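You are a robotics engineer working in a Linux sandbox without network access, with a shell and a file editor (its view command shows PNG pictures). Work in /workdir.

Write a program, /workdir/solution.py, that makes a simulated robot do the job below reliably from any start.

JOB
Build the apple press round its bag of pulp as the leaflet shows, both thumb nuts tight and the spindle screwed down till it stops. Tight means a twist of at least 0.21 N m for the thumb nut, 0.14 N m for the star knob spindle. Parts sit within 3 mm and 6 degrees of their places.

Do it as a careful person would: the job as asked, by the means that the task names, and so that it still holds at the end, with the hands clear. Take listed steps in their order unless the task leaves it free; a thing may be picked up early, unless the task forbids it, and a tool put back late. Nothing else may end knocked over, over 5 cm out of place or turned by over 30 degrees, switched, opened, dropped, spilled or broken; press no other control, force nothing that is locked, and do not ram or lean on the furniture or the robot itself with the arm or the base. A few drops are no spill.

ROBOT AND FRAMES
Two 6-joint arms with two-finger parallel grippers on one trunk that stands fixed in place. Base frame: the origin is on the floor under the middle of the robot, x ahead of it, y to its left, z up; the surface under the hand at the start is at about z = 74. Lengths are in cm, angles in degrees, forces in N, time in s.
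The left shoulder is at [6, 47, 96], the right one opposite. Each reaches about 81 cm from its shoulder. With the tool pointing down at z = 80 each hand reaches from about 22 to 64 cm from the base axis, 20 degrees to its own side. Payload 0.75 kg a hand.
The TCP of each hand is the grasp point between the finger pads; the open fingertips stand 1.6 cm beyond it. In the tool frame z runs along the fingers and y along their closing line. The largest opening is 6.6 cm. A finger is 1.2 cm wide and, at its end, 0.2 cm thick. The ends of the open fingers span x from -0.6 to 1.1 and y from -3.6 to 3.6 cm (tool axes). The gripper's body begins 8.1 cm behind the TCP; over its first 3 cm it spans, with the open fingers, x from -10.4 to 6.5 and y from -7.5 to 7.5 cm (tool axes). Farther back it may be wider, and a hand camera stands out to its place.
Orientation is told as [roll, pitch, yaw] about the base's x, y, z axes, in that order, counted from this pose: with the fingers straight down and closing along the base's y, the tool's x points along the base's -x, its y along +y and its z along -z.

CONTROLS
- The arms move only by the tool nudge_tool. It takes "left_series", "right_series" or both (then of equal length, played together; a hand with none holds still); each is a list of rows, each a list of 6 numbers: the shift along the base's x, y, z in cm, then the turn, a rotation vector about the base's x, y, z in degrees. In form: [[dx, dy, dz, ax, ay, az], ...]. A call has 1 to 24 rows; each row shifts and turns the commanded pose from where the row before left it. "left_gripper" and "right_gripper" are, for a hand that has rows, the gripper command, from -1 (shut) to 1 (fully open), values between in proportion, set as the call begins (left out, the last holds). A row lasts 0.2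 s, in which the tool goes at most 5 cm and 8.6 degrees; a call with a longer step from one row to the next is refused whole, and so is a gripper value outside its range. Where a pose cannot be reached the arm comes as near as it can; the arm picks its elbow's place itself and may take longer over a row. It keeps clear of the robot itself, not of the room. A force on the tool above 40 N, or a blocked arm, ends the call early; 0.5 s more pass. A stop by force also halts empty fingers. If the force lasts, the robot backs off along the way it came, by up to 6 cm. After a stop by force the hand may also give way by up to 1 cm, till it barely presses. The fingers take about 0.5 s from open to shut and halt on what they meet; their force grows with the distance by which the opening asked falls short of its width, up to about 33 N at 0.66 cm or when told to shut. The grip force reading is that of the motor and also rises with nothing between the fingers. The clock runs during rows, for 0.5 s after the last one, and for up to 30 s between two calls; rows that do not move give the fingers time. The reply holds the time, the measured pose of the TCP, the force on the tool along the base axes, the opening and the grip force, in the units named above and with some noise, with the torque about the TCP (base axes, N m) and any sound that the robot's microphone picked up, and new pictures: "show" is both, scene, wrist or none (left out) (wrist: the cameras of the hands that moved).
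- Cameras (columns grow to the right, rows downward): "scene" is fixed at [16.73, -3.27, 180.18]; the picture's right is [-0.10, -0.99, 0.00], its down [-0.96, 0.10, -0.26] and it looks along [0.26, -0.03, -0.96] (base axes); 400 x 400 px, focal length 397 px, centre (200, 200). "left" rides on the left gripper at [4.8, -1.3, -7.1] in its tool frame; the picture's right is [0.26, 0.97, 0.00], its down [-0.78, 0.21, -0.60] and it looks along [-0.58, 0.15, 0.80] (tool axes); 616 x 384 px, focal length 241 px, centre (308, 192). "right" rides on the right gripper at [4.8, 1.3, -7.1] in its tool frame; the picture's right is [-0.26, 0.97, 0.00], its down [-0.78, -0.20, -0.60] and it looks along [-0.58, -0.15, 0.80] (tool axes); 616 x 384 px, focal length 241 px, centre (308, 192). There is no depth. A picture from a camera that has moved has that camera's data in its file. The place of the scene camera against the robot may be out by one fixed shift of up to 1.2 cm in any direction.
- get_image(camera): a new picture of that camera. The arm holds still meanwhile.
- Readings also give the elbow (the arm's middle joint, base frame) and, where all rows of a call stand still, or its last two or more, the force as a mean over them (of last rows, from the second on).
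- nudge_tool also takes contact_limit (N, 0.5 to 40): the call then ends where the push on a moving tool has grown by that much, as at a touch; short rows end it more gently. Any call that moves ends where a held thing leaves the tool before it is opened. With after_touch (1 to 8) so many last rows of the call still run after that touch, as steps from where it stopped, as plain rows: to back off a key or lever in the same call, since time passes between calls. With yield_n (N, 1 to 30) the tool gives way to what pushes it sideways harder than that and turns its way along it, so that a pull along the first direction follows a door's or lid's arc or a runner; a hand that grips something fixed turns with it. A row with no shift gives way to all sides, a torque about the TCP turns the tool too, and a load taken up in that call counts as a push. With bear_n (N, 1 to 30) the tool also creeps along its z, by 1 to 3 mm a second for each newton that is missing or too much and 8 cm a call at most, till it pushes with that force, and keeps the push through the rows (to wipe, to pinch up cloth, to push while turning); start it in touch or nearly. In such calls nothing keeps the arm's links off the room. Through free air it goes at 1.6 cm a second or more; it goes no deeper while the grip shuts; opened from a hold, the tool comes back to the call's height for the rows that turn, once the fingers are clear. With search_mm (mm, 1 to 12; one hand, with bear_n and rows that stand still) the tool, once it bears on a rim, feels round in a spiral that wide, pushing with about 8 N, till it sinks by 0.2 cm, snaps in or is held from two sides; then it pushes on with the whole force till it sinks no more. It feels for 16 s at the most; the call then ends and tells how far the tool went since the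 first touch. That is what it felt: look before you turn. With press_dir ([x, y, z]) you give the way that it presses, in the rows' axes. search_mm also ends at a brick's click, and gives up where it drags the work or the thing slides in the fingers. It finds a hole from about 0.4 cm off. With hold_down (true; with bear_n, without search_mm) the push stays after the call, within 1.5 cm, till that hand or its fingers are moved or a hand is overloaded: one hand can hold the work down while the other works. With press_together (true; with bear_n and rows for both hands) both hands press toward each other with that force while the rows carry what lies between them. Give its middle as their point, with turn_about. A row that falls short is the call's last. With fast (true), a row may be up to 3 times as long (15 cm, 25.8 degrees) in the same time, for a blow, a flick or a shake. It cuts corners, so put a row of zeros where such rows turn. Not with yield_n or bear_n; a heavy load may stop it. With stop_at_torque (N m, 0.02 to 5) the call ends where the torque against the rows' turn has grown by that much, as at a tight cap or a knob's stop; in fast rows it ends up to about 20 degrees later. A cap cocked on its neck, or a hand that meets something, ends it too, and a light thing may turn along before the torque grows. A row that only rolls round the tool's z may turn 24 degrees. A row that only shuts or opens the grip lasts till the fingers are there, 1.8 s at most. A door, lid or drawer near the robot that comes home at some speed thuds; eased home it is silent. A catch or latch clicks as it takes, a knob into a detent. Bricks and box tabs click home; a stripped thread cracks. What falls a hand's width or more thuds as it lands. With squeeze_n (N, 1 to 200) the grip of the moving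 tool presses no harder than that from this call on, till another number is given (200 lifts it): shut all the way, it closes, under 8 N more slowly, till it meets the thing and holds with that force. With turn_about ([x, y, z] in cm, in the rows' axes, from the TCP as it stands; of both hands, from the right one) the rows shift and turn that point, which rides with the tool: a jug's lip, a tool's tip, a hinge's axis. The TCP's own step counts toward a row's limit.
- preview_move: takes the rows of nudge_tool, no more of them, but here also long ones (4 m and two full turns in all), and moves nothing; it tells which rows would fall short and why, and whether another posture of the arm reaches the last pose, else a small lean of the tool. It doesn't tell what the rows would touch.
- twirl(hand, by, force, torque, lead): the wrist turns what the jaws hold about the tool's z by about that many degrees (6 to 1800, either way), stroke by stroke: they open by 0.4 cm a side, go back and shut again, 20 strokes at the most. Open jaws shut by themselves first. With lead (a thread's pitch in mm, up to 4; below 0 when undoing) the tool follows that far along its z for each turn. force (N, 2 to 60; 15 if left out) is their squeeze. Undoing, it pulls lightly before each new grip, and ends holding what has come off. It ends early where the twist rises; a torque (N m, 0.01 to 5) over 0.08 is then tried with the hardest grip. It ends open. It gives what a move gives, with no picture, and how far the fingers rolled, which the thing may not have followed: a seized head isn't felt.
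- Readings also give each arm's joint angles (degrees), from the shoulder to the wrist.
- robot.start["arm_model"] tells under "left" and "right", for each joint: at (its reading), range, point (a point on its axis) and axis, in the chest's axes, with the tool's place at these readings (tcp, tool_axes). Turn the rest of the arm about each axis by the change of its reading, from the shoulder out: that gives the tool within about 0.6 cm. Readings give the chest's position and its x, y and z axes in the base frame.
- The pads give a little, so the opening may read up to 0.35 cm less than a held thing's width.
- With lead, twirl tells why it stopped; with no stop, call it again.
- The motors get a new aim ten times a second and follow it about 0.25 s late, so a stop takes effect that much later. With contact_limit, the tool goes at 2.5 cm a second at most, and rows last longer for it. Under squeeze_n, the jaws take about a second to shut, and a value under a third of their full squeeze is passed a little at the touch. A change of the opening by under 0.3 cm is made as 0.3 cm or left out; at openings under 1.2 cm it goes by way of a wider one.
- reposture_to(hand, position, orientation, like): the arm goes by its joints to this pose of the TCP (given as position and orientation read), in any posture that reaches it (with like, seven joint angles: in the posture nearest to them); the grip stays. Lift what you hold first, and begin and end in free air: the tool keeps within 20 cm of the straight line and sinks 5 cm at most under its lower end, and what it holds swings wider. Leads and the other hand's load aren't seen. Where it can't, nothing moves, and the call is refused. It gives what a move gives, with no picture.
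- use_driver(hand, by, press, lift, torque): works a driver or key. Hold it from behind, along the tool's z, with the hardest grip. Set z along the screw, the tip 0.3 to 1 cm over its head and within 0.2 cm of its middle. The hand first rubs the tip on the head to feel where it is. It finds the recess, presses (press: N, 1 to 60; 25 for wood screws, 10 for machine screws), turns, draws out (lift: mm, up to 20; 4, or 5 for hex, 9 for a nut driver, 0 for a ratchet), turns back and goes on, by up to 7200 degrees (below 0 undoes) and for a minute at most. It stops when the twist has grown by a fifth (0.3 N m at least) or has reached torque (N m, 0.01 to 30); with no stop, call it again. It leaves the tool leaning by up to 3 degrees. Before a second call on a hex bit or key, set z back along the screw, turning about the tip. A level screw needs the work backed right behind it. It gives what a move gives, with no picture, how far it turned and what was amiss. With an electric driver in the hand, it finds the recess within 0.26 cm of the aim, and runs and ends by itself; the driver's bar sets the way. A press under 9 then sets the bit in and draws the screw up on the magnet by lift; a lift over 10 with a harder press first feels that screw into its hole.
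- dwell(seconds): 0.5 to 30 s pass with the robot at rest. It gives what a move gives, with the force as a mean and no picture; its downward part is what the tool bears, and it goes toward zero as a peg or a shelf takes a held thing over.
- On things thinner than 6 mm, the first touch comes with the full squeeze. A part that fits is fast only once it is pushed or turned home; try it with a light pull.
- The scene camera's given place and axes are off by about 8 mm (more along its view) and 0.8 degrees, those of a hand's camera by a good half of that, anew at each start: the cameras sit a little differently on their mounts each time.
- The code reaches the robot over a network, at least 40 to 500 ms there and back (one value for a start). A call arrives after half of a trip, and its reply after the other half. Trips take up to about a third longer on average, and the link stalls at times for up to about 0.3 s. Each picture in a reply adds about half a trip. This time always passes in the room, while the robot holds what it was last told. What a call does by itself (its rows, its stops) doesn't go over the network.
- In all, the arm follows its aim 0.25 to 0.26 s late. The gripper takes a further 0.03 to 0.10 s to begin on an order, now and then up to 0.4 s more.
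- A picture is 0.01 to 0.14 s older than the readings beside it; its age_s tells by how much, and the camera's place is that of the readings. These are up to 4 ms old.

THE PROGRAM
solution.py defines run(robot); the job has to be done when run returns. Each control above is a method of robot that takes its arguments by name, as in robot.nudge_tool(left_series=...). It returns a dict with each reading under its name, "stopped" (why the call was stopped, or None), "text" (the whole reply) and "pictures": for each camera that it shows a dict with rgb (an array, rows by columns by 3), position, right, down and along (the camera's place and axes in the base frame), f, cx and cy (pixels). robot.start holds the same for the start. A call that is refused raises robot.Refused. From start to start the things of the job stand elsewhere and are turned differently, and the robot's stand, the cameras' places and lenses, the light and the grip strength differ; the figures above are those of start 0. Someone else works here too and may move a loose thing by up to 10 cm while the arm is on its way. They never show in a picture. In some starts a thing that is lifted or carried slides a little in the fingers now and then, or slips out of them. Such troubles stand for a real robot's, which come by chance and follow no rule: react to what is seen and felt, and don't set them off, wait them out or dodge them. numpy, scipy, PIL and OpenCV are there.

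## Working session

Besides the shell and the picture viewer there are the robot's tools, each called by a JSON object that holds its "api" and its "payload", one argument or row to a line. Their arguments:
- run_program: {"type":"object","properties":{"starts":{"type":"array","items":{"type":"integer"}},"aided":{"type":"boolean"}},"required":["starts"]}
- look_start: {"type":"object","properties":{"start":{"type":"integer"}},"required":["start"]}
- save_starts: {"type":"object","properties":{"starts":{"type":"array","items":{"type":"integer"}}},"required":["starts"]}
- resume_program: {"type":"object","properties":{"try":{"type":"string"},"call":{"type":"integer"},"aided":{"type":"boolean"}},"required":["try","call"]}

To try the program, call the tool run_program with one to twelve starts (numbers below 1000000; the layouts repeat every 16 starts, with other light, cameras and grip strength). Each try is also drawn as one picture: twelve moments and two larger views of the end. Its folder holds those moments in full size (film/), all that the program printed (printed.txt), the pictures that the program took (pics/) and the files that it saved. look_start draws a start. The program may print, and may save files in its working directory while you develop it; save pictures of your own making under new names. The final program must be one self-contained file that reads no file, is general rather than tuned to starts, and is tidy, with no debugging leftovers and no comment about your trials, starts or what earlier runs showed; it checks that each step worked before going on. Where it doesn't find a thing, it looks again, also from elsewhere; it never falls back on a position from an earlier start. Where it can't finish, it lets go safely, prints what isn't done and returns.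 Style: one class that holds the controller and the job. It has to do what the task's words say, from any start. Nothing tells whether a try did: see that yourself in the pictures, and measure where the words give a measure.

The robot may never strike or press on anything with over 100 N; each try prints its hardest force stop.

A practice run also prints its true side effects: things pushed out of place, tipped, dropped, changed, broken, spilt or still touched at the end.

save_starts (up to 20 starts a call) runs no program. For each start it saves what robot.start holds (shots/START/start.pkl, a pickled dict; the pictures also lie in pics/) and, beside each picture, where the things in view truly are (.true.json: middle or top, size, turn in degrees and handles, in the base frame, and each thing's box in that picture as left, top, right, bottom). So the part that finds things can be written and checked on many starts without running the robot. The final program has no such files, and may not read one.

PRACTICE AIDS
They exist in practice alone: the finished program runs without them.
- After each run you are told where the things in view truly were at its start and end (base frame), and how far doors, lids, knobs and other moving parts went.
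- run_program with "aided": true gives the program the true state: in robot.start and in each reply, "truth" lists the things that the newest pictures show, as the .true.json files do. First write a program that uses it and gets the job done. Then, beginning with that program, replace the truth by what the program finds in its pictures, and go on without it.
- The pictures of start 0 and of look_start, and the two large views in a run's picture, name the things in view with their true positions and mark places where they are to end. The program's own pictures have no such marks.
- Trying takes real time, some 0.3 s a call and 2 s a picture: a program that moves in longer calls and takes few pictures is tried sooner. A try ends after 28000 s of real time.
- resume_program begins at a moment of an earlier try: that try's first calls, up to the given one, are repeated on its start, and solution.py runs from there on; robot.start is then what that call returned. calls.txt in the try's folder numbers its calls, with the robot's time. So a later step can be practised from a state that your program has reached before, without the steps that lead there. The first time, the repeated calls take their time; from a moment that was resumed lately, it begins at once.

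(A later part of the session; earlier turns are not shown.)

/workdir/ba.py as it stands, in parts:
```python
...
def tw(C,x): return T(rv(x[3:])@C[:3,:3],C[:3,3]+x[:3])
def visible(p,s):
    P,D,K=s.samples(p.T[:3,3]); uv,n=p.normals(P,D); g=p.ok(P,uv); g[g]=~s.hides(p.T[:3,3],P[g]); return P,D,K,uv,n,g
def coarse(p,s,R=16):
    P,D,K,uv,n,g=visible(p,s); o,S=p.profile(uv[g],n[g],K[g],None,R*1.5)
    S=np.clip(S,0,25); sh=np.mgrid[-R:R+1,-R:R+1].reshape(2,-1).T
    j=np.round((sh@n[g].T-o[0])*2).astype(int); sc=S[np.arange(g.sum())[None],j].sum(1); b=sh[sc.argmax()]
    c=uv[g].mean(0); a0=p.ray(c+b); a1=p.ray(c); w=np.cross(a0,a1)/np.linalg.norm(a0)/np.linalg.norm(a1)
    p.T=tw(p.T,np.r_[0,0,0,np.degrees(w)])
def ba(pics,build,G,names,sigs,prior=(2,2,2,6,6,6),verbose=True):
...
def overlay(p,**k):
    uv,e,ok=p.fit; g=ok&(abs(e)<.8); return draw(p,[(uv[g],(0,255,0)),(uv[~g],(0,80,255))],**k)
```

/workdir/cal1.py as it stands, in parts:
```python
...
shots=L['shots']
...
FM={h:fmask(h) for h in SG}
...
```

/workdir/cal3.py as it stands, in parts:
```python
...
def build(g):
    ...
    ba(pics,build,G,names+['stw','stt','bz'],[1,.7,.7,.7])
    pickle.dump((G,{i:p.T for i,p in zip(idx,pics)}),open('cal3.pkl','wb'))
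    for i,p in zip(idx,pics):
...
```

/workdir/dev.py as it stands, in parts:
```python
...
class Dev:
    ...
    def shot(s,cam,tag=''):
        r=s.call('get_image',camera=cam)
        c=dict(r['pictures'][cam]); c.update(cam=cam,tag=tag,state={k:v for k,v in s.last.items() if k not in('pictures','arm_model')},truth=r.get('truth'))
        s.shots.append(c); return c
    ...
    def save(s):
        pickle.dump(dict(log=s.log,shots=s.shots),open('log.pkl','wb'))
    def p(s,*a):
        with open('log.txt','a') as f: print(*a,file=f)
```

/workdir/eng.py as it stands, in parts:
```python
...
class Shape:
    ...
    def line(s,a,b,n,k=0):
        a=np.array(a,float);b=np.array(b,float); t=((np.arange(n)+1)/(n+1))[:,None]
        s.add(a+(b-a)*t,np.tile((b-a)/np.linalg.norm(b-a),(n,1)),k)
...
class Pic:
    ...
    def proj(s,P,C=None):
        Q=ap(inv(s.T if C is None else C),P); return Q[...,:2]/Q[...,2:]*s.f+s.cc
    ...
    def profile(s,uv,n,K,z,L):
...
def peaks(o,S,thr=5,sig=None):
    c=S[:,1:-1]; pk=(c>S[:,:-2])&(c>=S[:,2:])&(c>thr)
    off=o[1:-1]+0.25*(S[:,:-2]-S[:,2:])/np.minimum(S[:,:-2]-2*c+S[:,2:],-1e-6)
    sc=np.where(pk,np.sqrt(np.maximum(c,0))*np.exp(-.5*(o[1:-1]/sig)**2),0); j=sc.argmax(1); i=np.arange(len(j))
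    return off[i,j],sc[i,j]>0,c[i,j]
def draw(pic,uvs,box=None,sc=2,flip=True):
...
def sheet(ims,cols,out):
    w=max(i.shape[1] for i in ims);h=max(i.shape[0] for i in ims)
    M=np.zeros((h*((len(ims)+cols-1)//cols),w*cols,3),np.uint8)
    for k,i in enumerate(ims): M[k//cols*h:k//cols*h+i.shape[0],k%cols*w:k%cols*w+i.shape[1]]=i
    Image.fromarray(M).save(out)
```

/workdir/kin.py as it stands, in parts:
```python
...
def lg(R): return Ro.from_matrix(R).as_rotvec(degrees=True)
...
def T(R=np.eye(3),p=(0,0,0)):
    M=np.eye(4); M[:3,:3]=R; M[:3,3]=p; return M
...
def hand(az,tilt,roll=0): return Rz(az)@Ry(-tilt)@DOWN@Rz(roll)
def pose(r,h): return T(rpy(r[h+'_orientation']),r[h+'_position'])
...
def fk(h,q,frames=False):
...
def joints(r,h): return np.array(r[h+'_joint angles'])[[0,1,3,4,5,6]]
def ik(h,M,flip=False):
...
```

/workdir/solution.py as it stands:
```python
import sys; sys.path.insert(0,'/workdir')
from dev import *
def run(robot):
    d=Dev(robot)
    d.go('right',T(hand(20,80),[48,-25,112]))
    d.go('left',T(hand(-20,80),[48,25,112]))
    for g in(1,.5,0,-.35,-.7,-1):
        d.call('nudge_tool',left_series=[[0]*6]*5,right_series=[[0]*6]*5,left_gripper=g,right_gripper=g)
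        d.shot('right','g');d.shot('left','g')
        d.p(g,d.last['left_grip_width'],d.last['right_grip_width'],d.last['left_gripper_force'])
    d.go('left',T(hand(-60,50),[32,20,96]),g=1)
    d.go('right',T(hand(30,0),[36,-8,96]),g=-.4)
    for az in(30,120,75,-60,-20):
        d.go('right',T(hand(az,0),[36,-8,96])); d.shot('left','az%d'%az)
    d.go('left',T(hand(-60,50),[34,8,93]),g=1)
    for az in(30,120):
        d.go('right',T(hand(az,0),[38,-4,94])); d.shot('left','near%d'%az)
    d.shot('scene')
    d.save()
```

View /workdir/v/m.png

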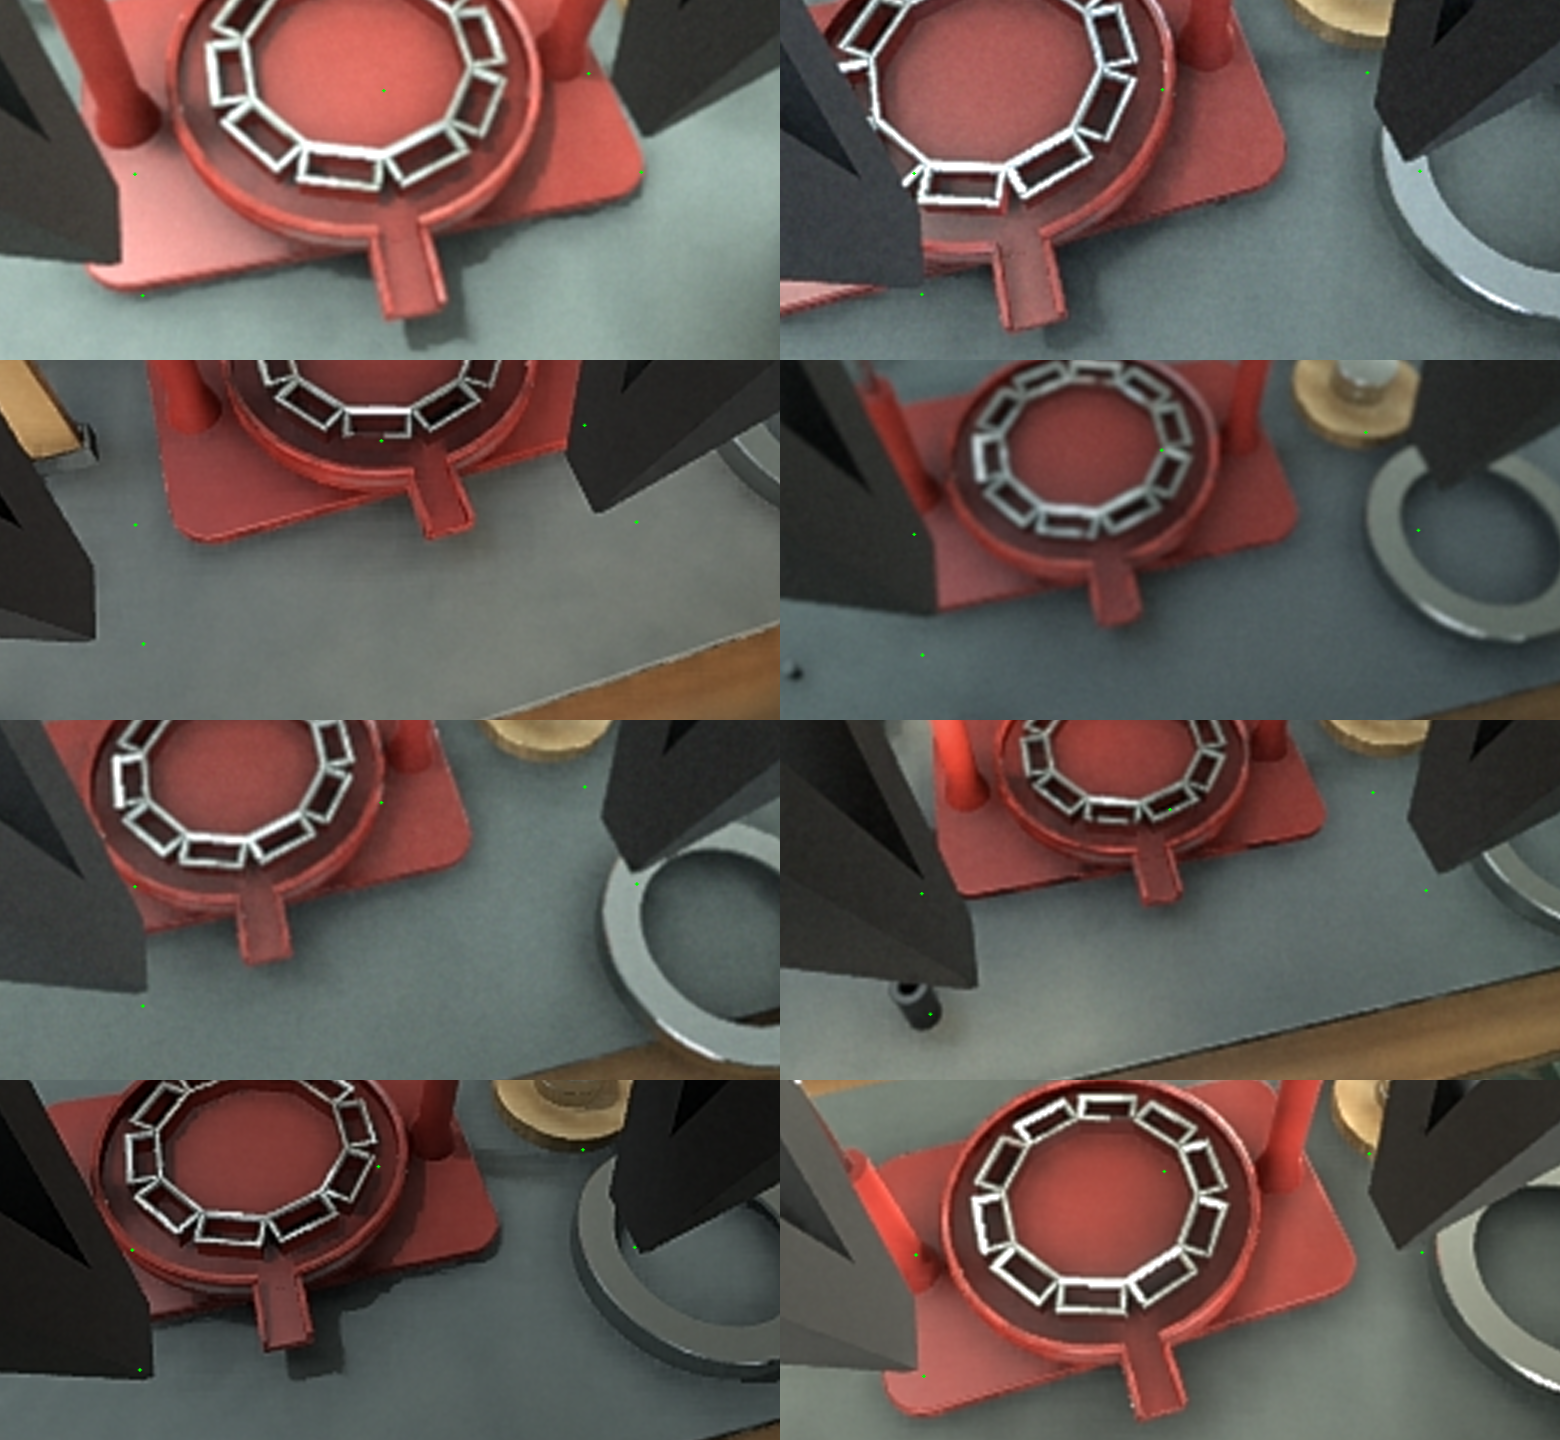

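```bash
cd /workdir; cat >> dev.py <<'E'
    def goq(s,h,M,g=None):
        q0=ik(h,s.cmd[h]); q1=ik(h,M)
        assert q1 is not None and q1[4]>12 and abs(q1[3])<165 and abs(q1[5])<170 and q1[1]<68, (h,q1)
        n=1
        while True:
            Ms=[fk(h,q0+(q1-q0)*k/n) for k in range(n+1)]
            rows=[np.r_[b[:3,3]-a[:3,3],lg(b[:3,:3]@a[:3,:3].T)] for a,b in zip(Ms,Ms[1:])]
            if max(max(np.linalg.norm(r[:3])/4,np.linalg.norm(r[3:])/7.5) for r in rows)<1: break
            n+=1
        rows+=[np.zeros(6)]*2
        while rows:
            r=s.rows(h,rows[:24],g); rows=rows[24:]
        s.cmd[h]=M.copy(); P=pose(r,h)
        s.p('goq',h,M[:3,3],'err',P[:3,3]-M[:3,3],lg(P[:3,:3]@M[:3,:3].T),'q',joints(r,h),'F',r[h+'_contact_force'],r['stopped'],[k for k in r if 'reach' in k])
        return r
E
cat > exp3.py <<'E'
import sys; sys.path.insert(0,'/workdir')
from dev import *
def run(robot):
    d=Dev(robot)
    d.goq('left',T(hand(-65,40),[33,16,99]),g=1)
    for az in(25,115,70,-65,-20,160):
        d.goq('right',T(hand(az,0),[42,-10,95]),g=-.4 if az!=160 else 1); d.shot('left','az%d'%az)
    d.goq('left',T(hand(-65,45),[37,8,95]),g=1)
    for az in(115,25,-65):
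        d.goq('right',T(hand(az,0),[41,-6,91]),g=-.4); d.shot('left','near%d'%az)
    d.goq('right',T(hand(25,0),[41,-6,91]),g=1); d.shot('left','open')
    d.shot('scene')
    d.save()
E
cp exp3.py solution.py; python3 -c "
from kin import *
print(ik('left',T(hand(-65,40),[33,16,99])),ik('left',T(hand(-65,45),[37,8,95])))"
```

```text
[ 41.89681664  -8.34712259 122.41034458  28.82065784  31.54763178
 -43.21925744] [ 46.29727915   8.90689417 112.35188209  41.43019466  20.03891534
 -53.12513615]
```

{"api": "run_program", "payload": {
  "starts": [0]
}}

```text
start 0: the program ran to its end; ended at 44 s after 24 calls; force stops 0; side effects: none; picture: runs/006_start0/film.png
truly, at the start (base frame, cm): stave middle [56.5, 26.0, 79.1], turned -90.0 degrees; stave middle [56.5, 20.2, 79.1], turned -90.0 degrees; stave middle [56.5, 14.4, 79.1], turned -90.0 degrees; stave middle [56.5, 8.6, 79.1], turned -90.0 degrees; stave middle [48.0, 26.0, 79.1], turned -90.0 degrees; stave middle [48.0, 20.2, 79.1], turned -90.0 degrees; stave middle [48.0, 14.4, 79.1], turned -90.0 degrees; stave middle [48.0, 8.6, 79.1], turned -90.0 degrees; stave middle [39.5, 26.0, 79.1], turned -90.0 degrees; stave middle [39.5, 20.2, 79.1], turned -90.0 degrees; steel hoop middle [32.5, -29.8, 75.8], turned 12.0 degrees; apple pulp bag middle [41.0, -44.1, 78.9], turned -95.0 degrees; pressing plate middle [50.5, -27.0, 76.8], turned -90.0 degrees; cross beam middle [58.5, -34.0, 76.9], turned -90.0 degrees; black sleeve middle [31.5, 12.4, 76.7], turned 36.0 degrees; black sleeve middle [27.7, -2.3, 74.8], turned -91.0 degrees
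truly, at the end (base frame, cm): stave middle [56.5, 26.0, 79.1], turned -90.0 degrees; stave middle [56.5, 20.2, 79.1], turned -90.0 degrees; stave middle [56.5, 14.4, 79.1], turned -90.0 degrees; stave middle [56.5, 8.6, 79.1], turned -90.0 degrees; stave middle [48.0, 26.0, 79.1], turned -90.0 degrees; stave middle [48.0, 20.2, 79.1], turned -90.0 degrees; stave middle [48.0, 14.4, 79.1], turned -90.0 degrees; stave middle [48.0, 8.6, 79.1], turned -90.0 degrees; steel hoop middle [32.5, -29.8, 75.8], turned 12.0 degrees; apple pulp bag middle [41.0, -44.1, 78.9], turned -95.0 degrees; pressing plate middle [50.5, -27.0, 76.8], turned -90.0 degrees; cross beam middle [58.5, -34.0, 76.9], turned -90.0 degrees; black sleeve middle [31.5, 12.4, 76.7], turned 36.0 degrees; black sleeve middle [27.7, -2.3, 74.8], turned -91.0 degrees; thumb nut middle [32.4, 35.2, 74.8], turned 23.0 degrees; thumb nut middle [60.1, 23.5, 75.7], turned 79.0 degrees
```

```bash
cd /workdir; cut -c1-200 runs/006_start0/log.txt; cat > t4.py <<'E'
from eng import *
import pickle
L=pickle.load(open('runs/006_start0/log.pkl','rb'))
ims=[]
for c in L['shots'][:10]:
    c['rgb']=(255*(c['rgb']/255.)**.6).astype(np.uint8)
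    ims.append(draw(Pic(c),[],box=(130,0,500,330),sc=1.25))
sheet(ims,4,'v/m.png')
E
python3 t4.py
```

```text
goq left [33. 16. 99.] err [ 0.07  0.13 -0.22] [0.26 1.32 0.01] q [ 41.3  -7.7 121.8  29.4  32.9 -43.6] F [4.9, -3.3, 0.3] None []
goq right [ 42. -10.  95.] err [ 0.07  0.08 -0.03] [ 0.25  0.89 -0.2 ] q [45.5 34.7 59.8  0.9 86.  20.6] F [4.0, 4.7, 1.4] None []
goq right [ 42. -10.  95.] err [-0.29 -0.04  0.13] [-0.99  2.85 -0.29] q [ 45.4  35.8  57.6   1.4  89.4 -69.4] F [-7.3, -8.5, -2.0] None []
goq right [ 42. -10.  95.] err [-0.12  0.22 -0.49] [-0.11  2.37  0.68] q [ 45.4  35.8  58.6   1.6  87.3 -25.4] F [7.2, 7.6, 1.0] None []
goq right [ 42. -10.  95.] err [-0.08 -0.29 -0.64] [-2.1   0.01 -0.01] q [ 46.2  34.8  60.8  -1.4  85.9 111.3] F [-1.9, -2.6, -2.4] None []
goq right [ 42. -10.  95.] err [-0.09  0.19 -0.67] [-0.67 -0.07 -0.4 ] q [46.2 34.8 60.8 -0.4 84.9 66.6] F [8.5, 8.9, 0.5] None []
goq right [ 42. -10.  95.] err [ 0.01 -0.18  0.15] [-1.83  2.27 -0.37] q [  45.5   36.3   56.6    0.3   89.9 -114.2] F [-0.6, -0.6, 0.6] None []
goq left [37.  8. 95.] err [-0.34  0.49 -0.36] [ 0.15  1.33 -0.42] q [ 45.7   8.8 113.1  43.5  21.3 -55.2] F [-3.8, 3.9, 0.8] None []
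goq right [41. -6. 91.] err [-0.14 -0.36  0.18] [-1.01  2.4   0.  ] q [ 48.9  42.1  53.9   1.1  86.4 -66.2] F [-7.4, -9.1, -2.0] None []
goq right [41. -6. 91.] err [ 0.1  -0.22 -0.87] [-0.19  1.35 -0.  ] q [49.  41.9 56.2  0.9 83.  23.8] F [5.8, 6.0, -0.4] None []
goq right [41. -6. 91.] err [ 0.06 -0.37 -0.14] [-1.88  0.01 -0.11] q [ 49.6  41.5  55.5  -1.2  84.4 114.8] F [-4.9, -7.7, -1.5] None []
goq right [41. -6. 91.] err [-0.46 -0.12 -0.85] [-0.63  1.36  0.  ] q [49.6 41.5 57.   0.7 83.  24.4] F [-4.0, -2.6, -2.9] None []
```

View /workdir/v/m.png

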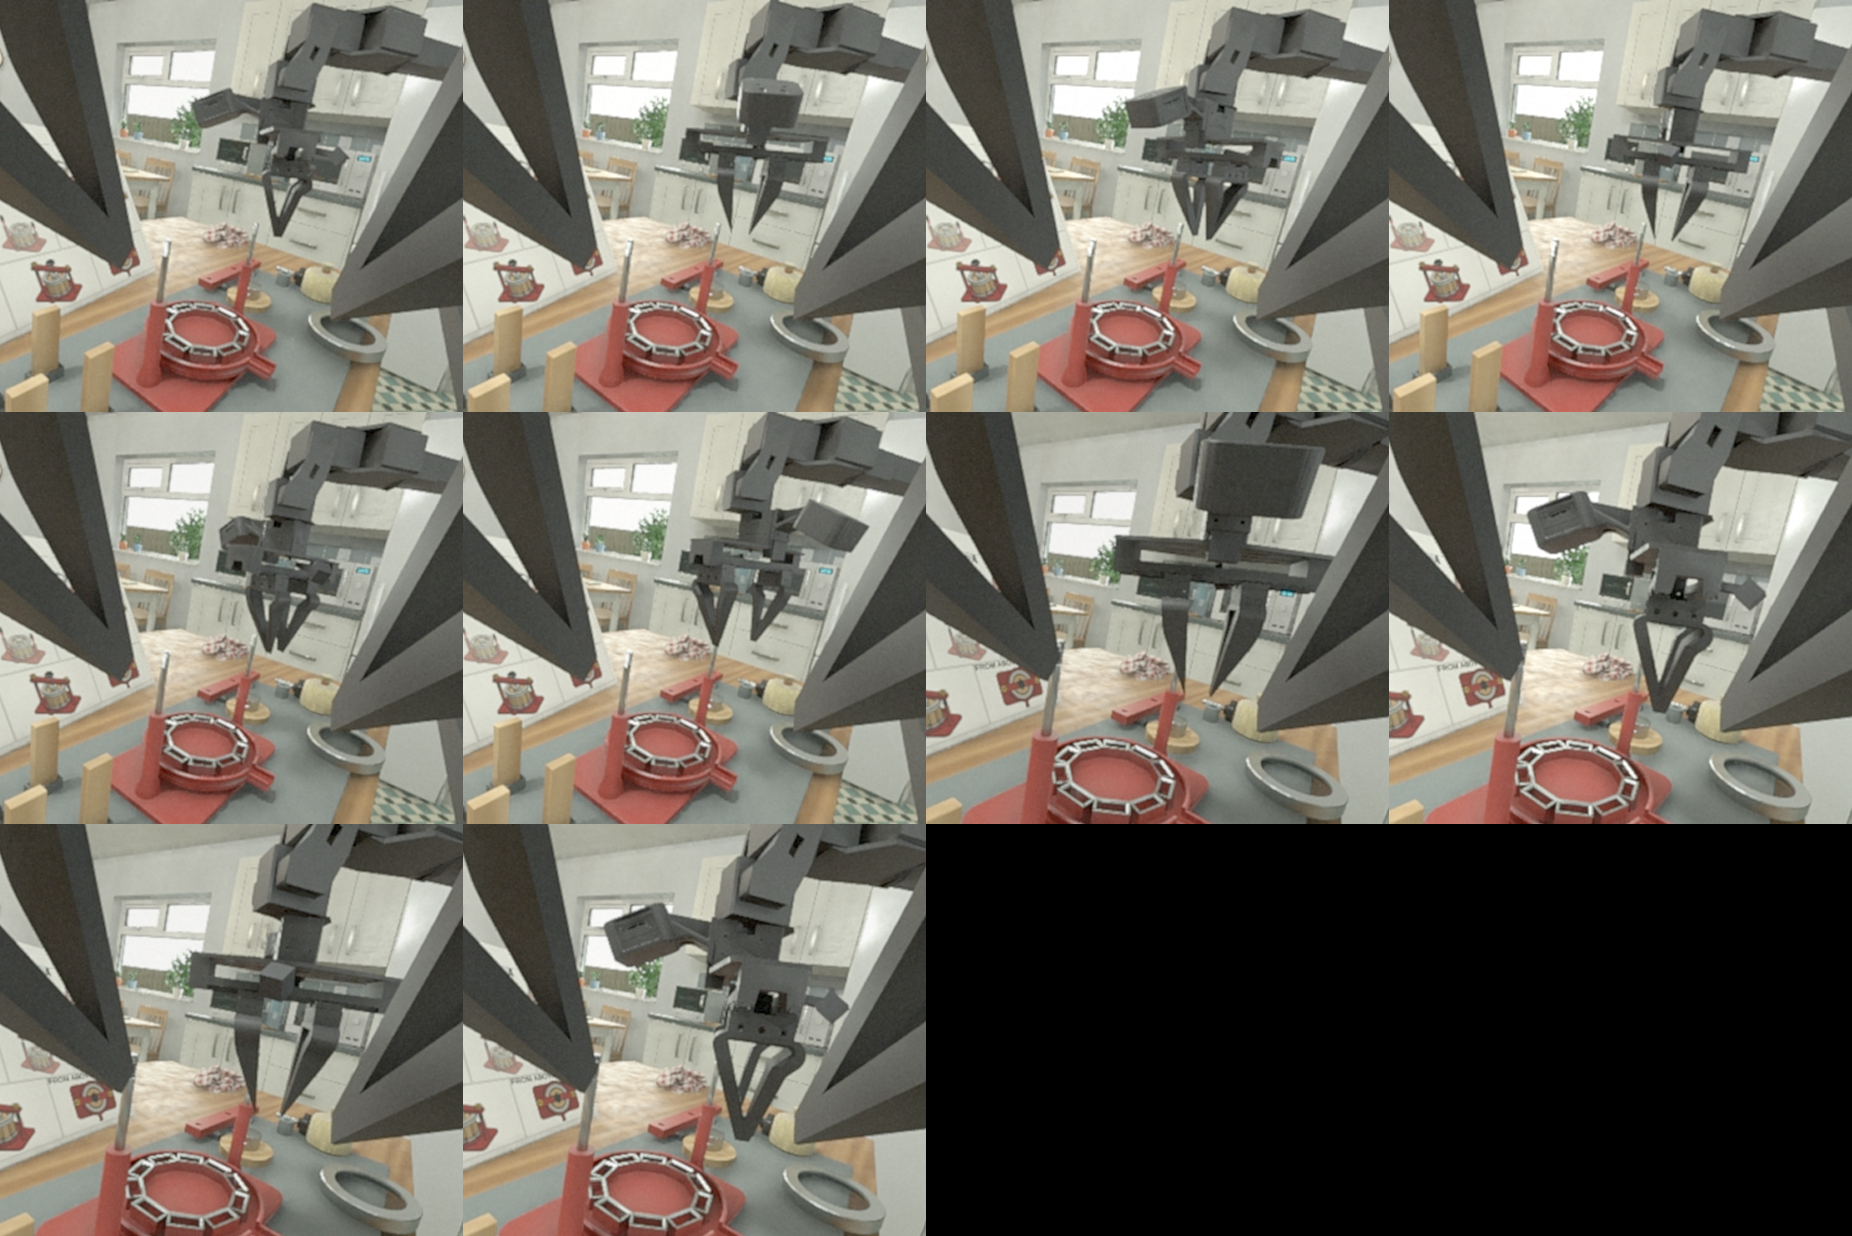

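```bash
cd /workdir; cat > t5.py <<'E'
from cal3 import *
G,TT=pickle.load(open('cal3.pkl','rb'))
L=pickle.load(open('runs/006_start0/log.pkl','rb'))
p0=Pic(shots[14]); corr=inv(p0.T0)@TT[14]
pr=Pic(shots[0]); M=pose(pr.c['state'],'right'); cr=inv(M)@TT[0]@inv(inv(M)@pr.T0)
ims=[]
for k,ax,off in((7,0,1.0),(6,1,0),(8,1,0)):
    c=L['shots'][k]; p=Pic(c,FM['left']); p.T=p.T0@corr; s=build(G); coarse(p,s); ba([p],build,G,[],[4,3,2,2,1,1],verbose=False)
    M=pose(c['state'],'right'); M=T(rv([-2.1,1.7,1.7])@M[:3,:3],M[:3,3]+[.2,-.5,-.7])
    a,z=np.meshgrid(np.arange(-12,9,1/30),np.arange(-21,3,1/30)); P=np.zeros(a.shape+(3,)); P[...,ax]=a; P[...,2]=z; P[...,1-ax]=off
    uv=p.proj(ap(M,P)).astype(np.float32); im=cv2.remap((255*(p.rgb/255.)**.6).astype(np.uint8),uv,None,cv2.INTER_CUBIC)
    for v in range(-12,9,2):
        cv2.line(im,((v+12)*30,0),((v+12)*30,720),(0,255,255) if v==0 else (255,255,0),1); cv2.putText(im,str(v),((v+12)*30+2,12),0,.45,(255,0,0),1)
    for v in range(-20,3,2):
        cv2.line(im,(0,(v+21)*30),(630,(v+21)*30),(0,255,255) if v==0 else (255,255,0),1); cv2.putText(im,str(v),(2,(v+21)*30-2),0,.45,(255,0,0),1)
    ims.append(im)
sheet(ims,3,'v/m.png')
L=pickle.load(open('runs/005_start0/log.pkl','rb'))
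ims=[]
for k in(0,4):
    c=L['shots'][k]; c['rgb']=(255*(c['rgb']/255.)**.5).astype(np.uint8); ims.append(draw(Pic(c),[],box=(0,0,616,280),sc=3))
sheet(ims,1,'v/m2.png')
E
python3 t5.py
```

```text
(no output)
```

View /workdir/v/m.png

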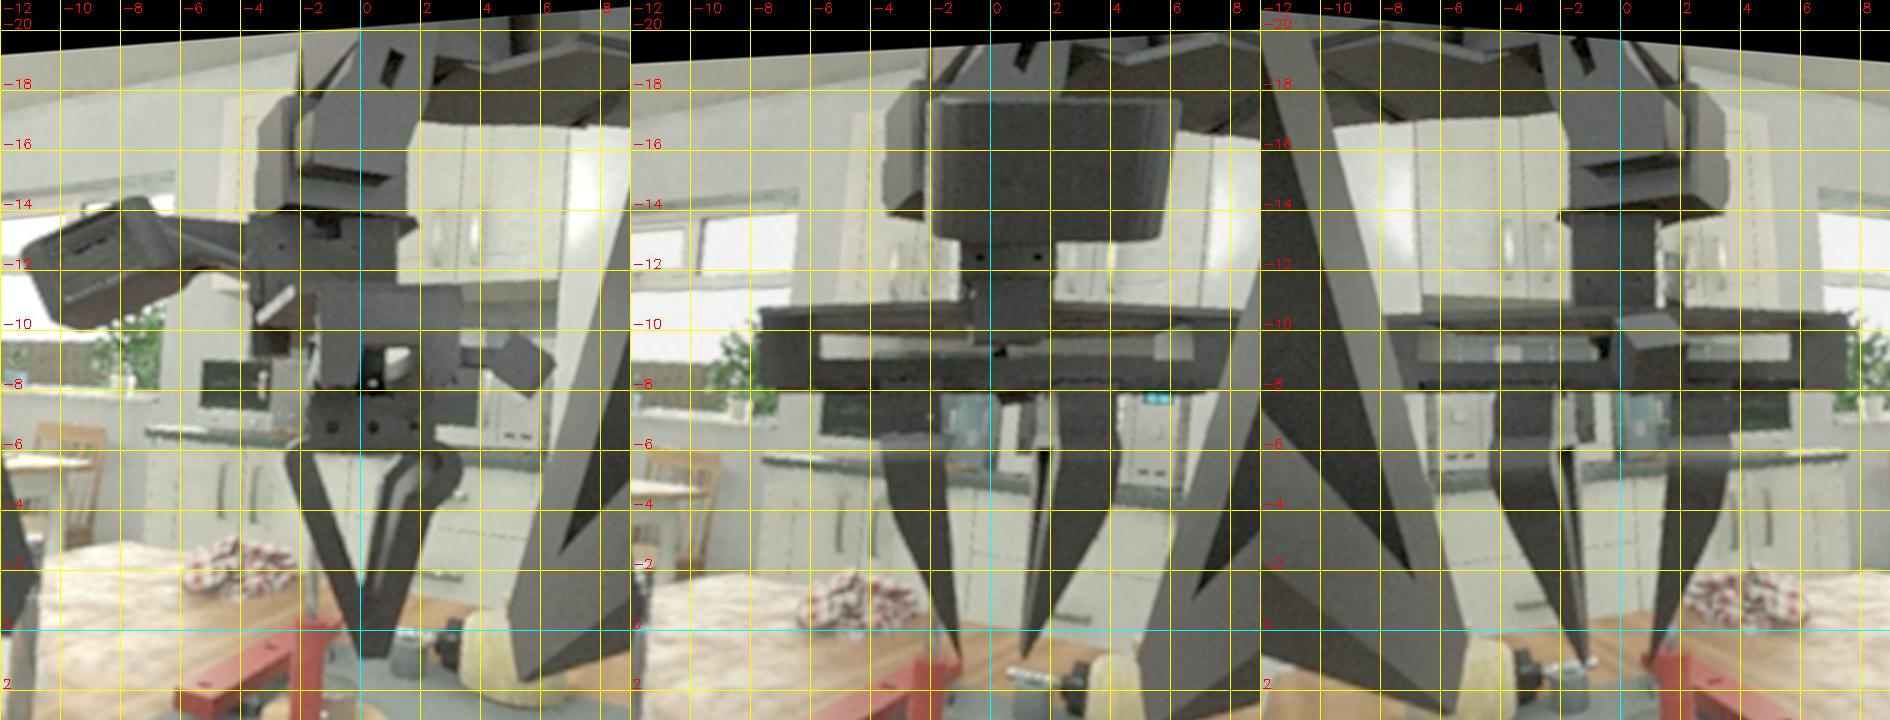

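View /workdir/v/m2.png

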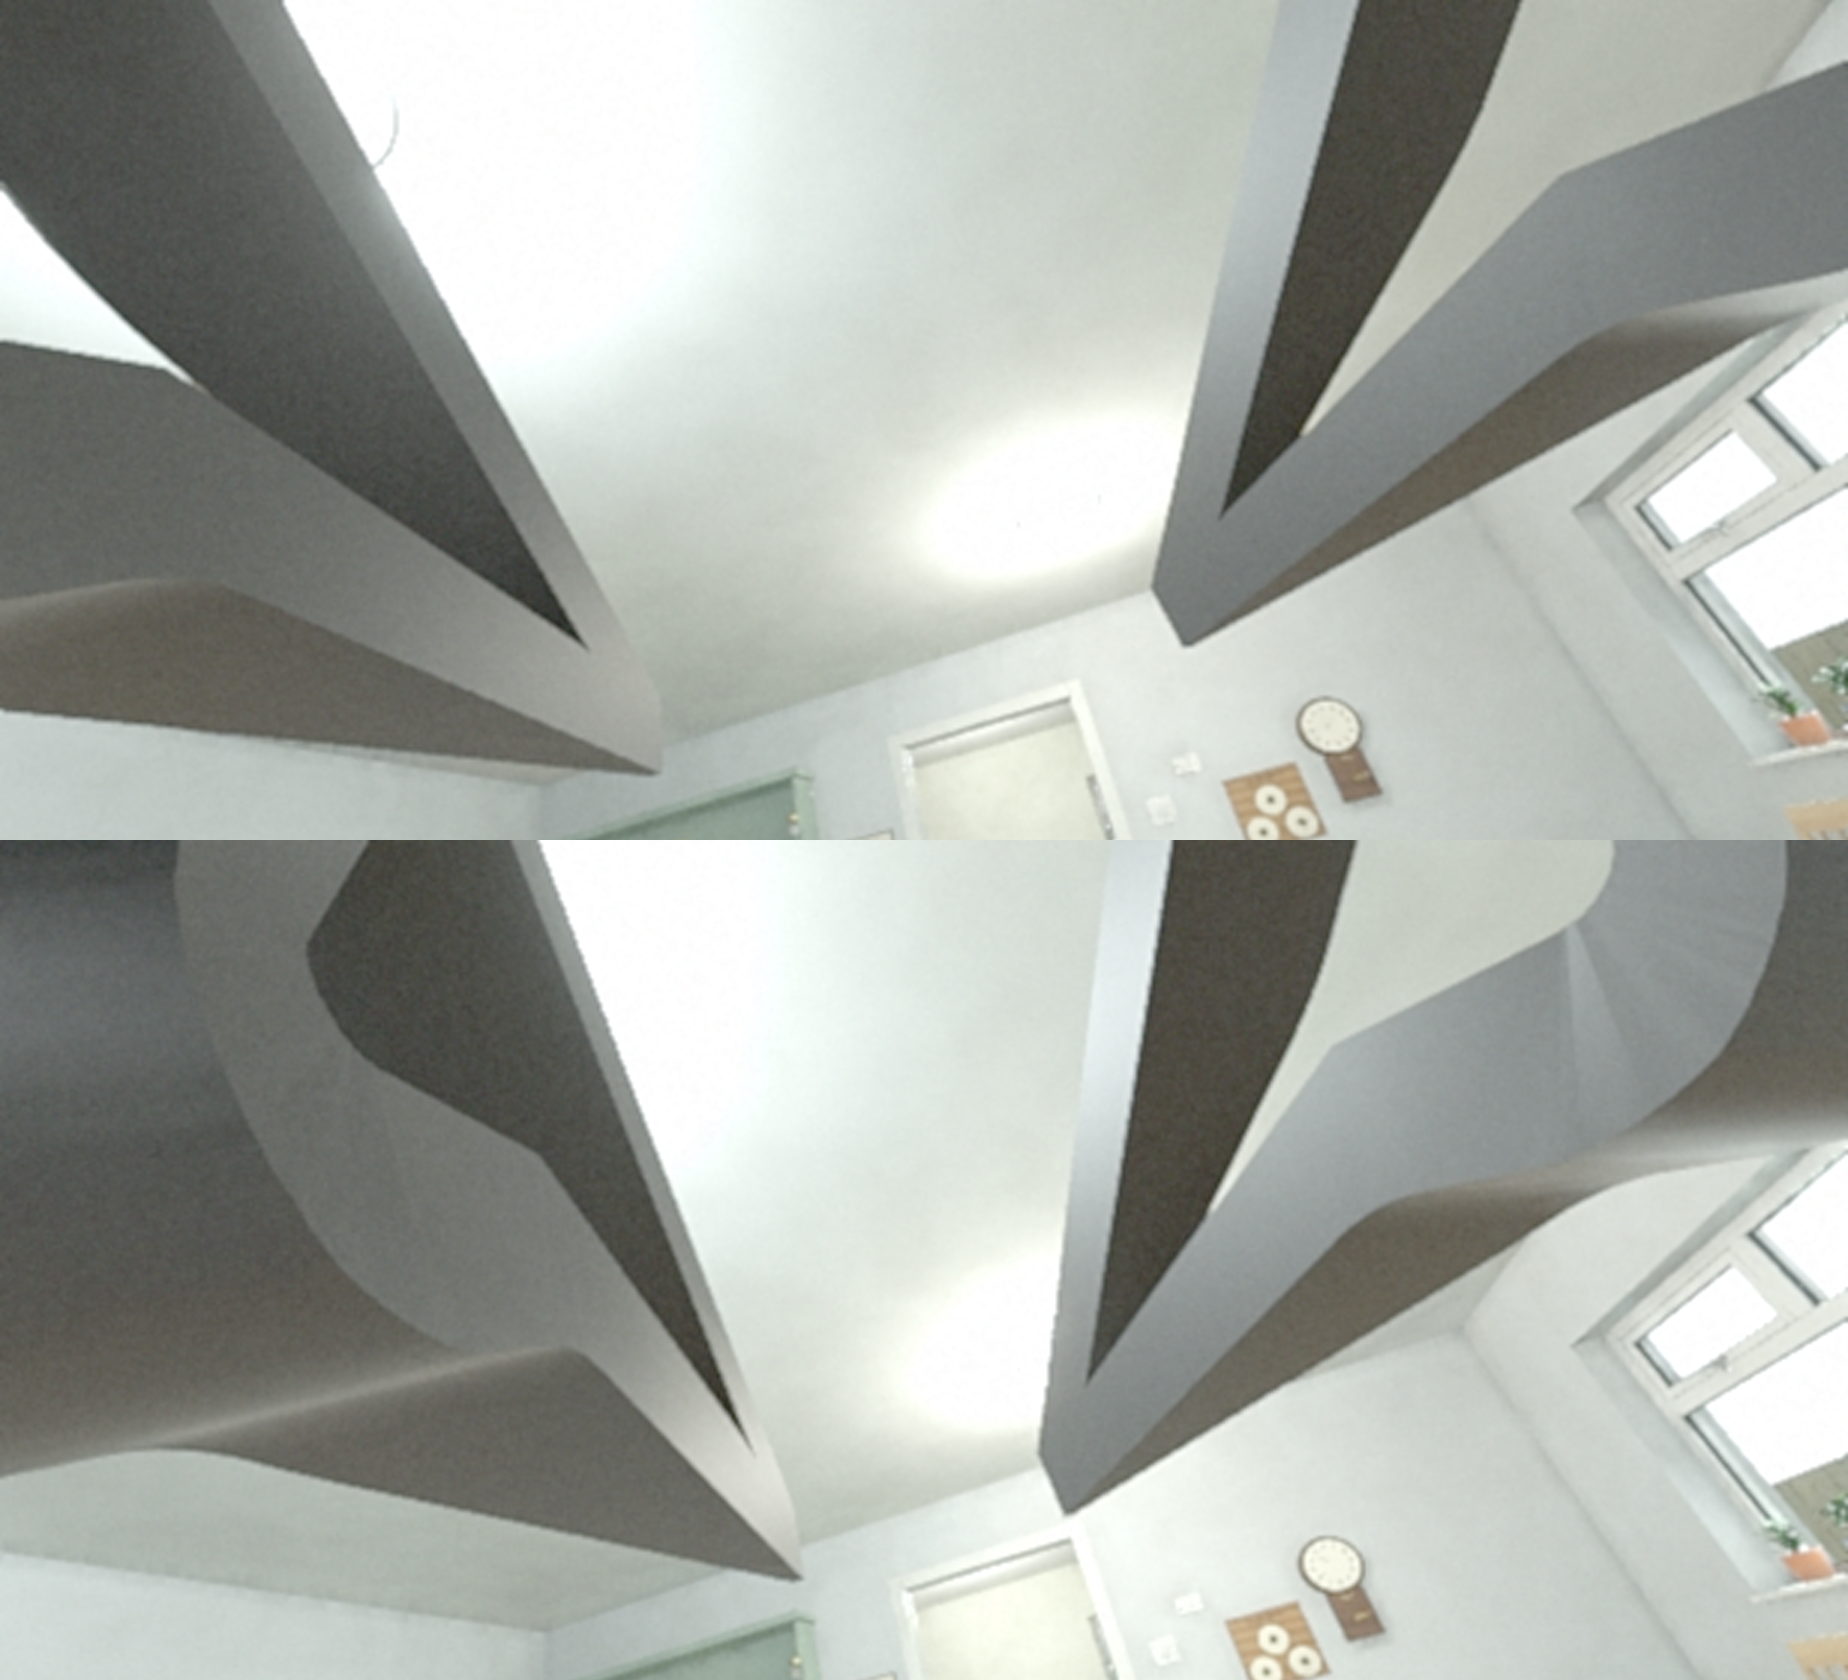

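```bash
cd /workdir; cat > cal4.py <<'E'
from ba import *
import pickle
from scipy.optimize import least_squares
np.set_printoptions(precision=2,suppress=True,linewidth=170)
L=pickle.load(open('runs/005_start0/log.pkl','rb'))['shots']
def nominal(h):
    s=SG[h]; return T(Rz(15*s)@Ry(-36.8)@Rz(90),[4.78,1.26*s,-7.08])
def toolpic(c,st,h):
    p=Pic(c); p.T0=nominal(h); p.T=p.T0.copy(); p.w=st[h+'_grip_width']; p.h=h; return p
if __name__=='__main__':
    for h in SG:
        X=[]
        for s in range(16):
            d=pickle.load(open(f'shots/{s}/start.pkl','rb')); X.append(inv(pose(d,h))@Pic(d['pictures'][h]).T0)
        X=np.mean(X,0); print(X[:3,3],lg(X[:3,:3]@nominal(h)[:3,:3].T))
    p=toolpic(L[0],L[0]['state'],'right')
    f=lambda u,v:np.array([615.5-u/3,383.5-v%840/3])
    O={(6.59,1):[(660,700),(660,773),(585,648),(222,587),(165,370)],(6.59,-1):[(1153,585),(1188,646),(1222,518),(1605,328),(1562,175)],
       (3.31,1):[(795,1510),(801,1581),(753,1452),(582,1352),(540,1157)],(3.31,-1):[(1038,1452),(1068,1513),(1088,1385),(1390,1203),(1333,1045)]}
    LN={(6.59,1):[(285,0),(0,708)],(6.59,-1):[(1277,0),(1790,320)],(3.31,1):[(540,840),(215,1452)],(3.31,-1):[(1108,840),(1600,1190)]}
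    def res(x):
        C=tw(p.T0,x[:6]); V=x[6:].reshape(-1,3); r=[x[:6]*[1,1,1,.5,.5,.5],10*np.array([V[0,2]-1.6,V[1,2]-1.6,V[5,2]+4.5,V[6,2]+3,V[0,0]+V[1,0]-.3])]
        for (w,sg),o in O.items():
            uv=p.proj((V+[0,w/2,0])*[1,sg,1],C); r+=[uv[i]-f(*q) for i,q in enumerate(o)]
            for (a,b),q in zip(((0,5),(1,6)),LN[w,sg]):
                t=uv[b]-uv[a]; d=f(*q)-uv[a]; r.append([(t[0]*d[1]-t[1]*d[0])/np.linalg.norm(t)])
        return np.concatenate(r)
    V0=[[-.45,0,1.6],[.75,0,1.6],[.1,.1,-.5],[2.1,.3,-3],[1,.3,-3.5],[-2.3,.5,-4.5],[2.1,1.8,-3]]
    o=least_squares(res,np.r_[np.zeros(6),np.ravel(V0)]); print(o.x[:6],o.x[6:].reshape(-1,3),np.abs(o.fun).max())
    V=o.x[6:].reshape(-1,3); V=np.r_[V,V[1:2]+[0,.1,0],[V[2]+(V[5]-V[0])*.6]]
    EDG=[(0,1,6),(0,5,24),(1,3,14),(7,6,20),(2,4,12),(2,8,12)]
    def build(V,w):
        s=Shape()
        for sg in(1,-1):
            W=(V+[0,w/2,0])*[1,sg,1]
            for a,b,n in EDG: s.line(W[a],W[b],n)
        return s
    groups=[]
    for h in SG:
        groups.append([toolpic(c,c['state'],h) for c in L if c['cam']==h and c['tag']=='g' and c['state'][h+'_grip_width']>3])
    for s in range(16):
        d=pickle.load(open(f'shots/{s}/start.pkl','rb'))
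        for h in SG: groups.append([toolpic(d['pictures'][h],d,h)])
    for g in groups:
        p=g[0]; p.im=np.sqrt(p.im)*16
        for q in g[1:]: q.im=np.sqrt(q.im)*16
        s=build(V,p.w); coarse(p,s,24); ba([p],lambda _:s,{},[],[8,6,6,4,4,3,2,2],prior=(.3,.3,.3,.5,.5,.5),verbose=False)
        for q in g: q.T=p.T
    for sig in(3,3,2,2,1.5,1,1,1,1):
        N=6*len(groups)+V.size; H=np.zeros((N,N)); b=np.zeros(N); st=[]
        for i,g in enumerate(groups):
            for p in g:
                P,D,K,uv,n,ok0=visible(p,build(V,p.w)); P,K,uv,n=P[ok0],K[ok0],uv[ok0],n[ok0]
                oo,S=p.profile(uv,n,K,None,int(2.5*sig+1)); e,ok,c=peaks(oo,S,4,sig*1.2); w=ok*np.clip(c/25,0,1)/(1+(e/(.6*sig))**2)/.25
                J=np.zeros((len(P),N))
                for k in range(6): J[:,6*i+k]=((p.proj(P,tw(p.T,np.eye(6)[k]*1e-3))-uv)*n).sum(1)/1e-3
                for k in range(V.size): J[:,6*len(groups)+k]=((p.proj(build(V+np.eye(V.size)[k].reshape(-1,3)*1e-3,p.w).P[ok0])-uv)*n).sum(1)/1e-3
                H+=J.T@(J*w[:,None]); b+=J.T@(w*e); p.fit=(uv,e,ok)
            st.append(round(float((ok&(abs(e)<.7)).mean()),2))
            x=np.r_[p.T[:3,3]-p.T0[:3,3],lg(p.T[:3,:3]@p.T0[:3,:3].T)]; W=1/np.array([.25]*3+[.3]*3)**2
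            H[6*i:6*i+6,6*i:6*i+6]+=np.diag(W); b[6*i:6*i+6]-=W*x
        k=np.arange(6*len(groups),N); H[k,k]+=30
        x=np.linalg.solve(H,b); V=V+x[k].reshape(-1,3)
        for i,g in enumerate(groups):
            C=tw(g[0].T,x[6*i:6*i+6])
            for p in g: p.T=C
    print(st); print(np.round(V,3).tolist())
    X=np.array([np.r_[g[0].T[:3,3]-g[0].T0[:3,3],lg(g[0].T[:3,:3]@g[0].T0[:3,:3].T)] for g in groups]); print(X[:8],X[2:].mean(0),X[2:].std(0))
    print(np.sqrt(np.diag(np.linalg.inv(H)))[[0,1,2,3,4,5,12,13,14,15,16,17]])
    sheet([overlay(groups[k][j],sc=1.5,box=(0,0,616,280)) for k,j in((0,0),(1,2),(7,0),(14,0))],2,'v/m.png')
E
time python3 cal4.py
```

```text
[ 4.82 -1.27 -7.08] [0.05 0.17 0.16]
[ 4.78  1.26 -7.08] [-0.05  0.16 -0.2 ]
[-0.32  0.04  0.61  0.35  0.19  0.11] [[-0.32  0.    1.57]
 [ 0.62  0.07  1.63]
 [-0.03  0.24 -0.18]
 [ 1.74  0.62 -3.77]
 [ 0.83  0.68 -4.3 ]
 [-2.58  0.63 -4.5 ]
 [ 1.65  2.04 -3.  ]] 3.100116357310185
[0.94, 0.93, 0.86, 0.57, 0.82, 0.88, 0.84, 0.94, 0.93, 0.81, 0.5, 0.88, 0.96, 0.94, 0.52, 0.91, 0.95, 0.97, 0.94, 0.9, 0.93, 0.94, 0.93, 0.88, 0.97, 0.91, 0.15, 0.62, 0.85, 0.89, 0.93, 0.31, 0.92, 0.26]
[[-0.239, -0.018, 1.509], [0.743, 0.0, 1.552], [0.089, 0.193, -0.249], [1.741, 0.618, -3.797], [0.942, 0.579, -4.281], [-2.4, 0.588, -4.574], [1.659, 2.112, -2.962], [0.677, 0.196, 1.649], [-1.19, 0.534, -3.901]]
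[[-0.01  0.09  0.34 -0.17  0.04  0.26]
 [-0.29 -0.03  0.61  0.24  0.45 -0.21]
 [ 0.    0.09  0.33 -0.08 -0.07  0.24]
 [-0.11  0.4  -0.04  0.33  0.4   0.94]
 [-0.47 -0.26  0.53  0.56 -0.14 -0.13]
 [-0.14 -0.05 -0.31 -0.22  0.03  0.17]
 [-0.1   0.16  0.27  0.04 -0.1   0.15]
 [-0.13 -0.53 -0.01 -0.18  0.55  0.19]] [ 0.01 -0.05 -0.03  0.02 -0.02 -0.07] [0.25 0.29 0.37 0.29 0.33 0.49]
[0.04 0.01 0.04 0.05 0.07 0.04 0.04 0.02 0.04 0.08 0.09 0.07]
real	0m5.220s
user	0m8.892s
sys	0m0.296s
```

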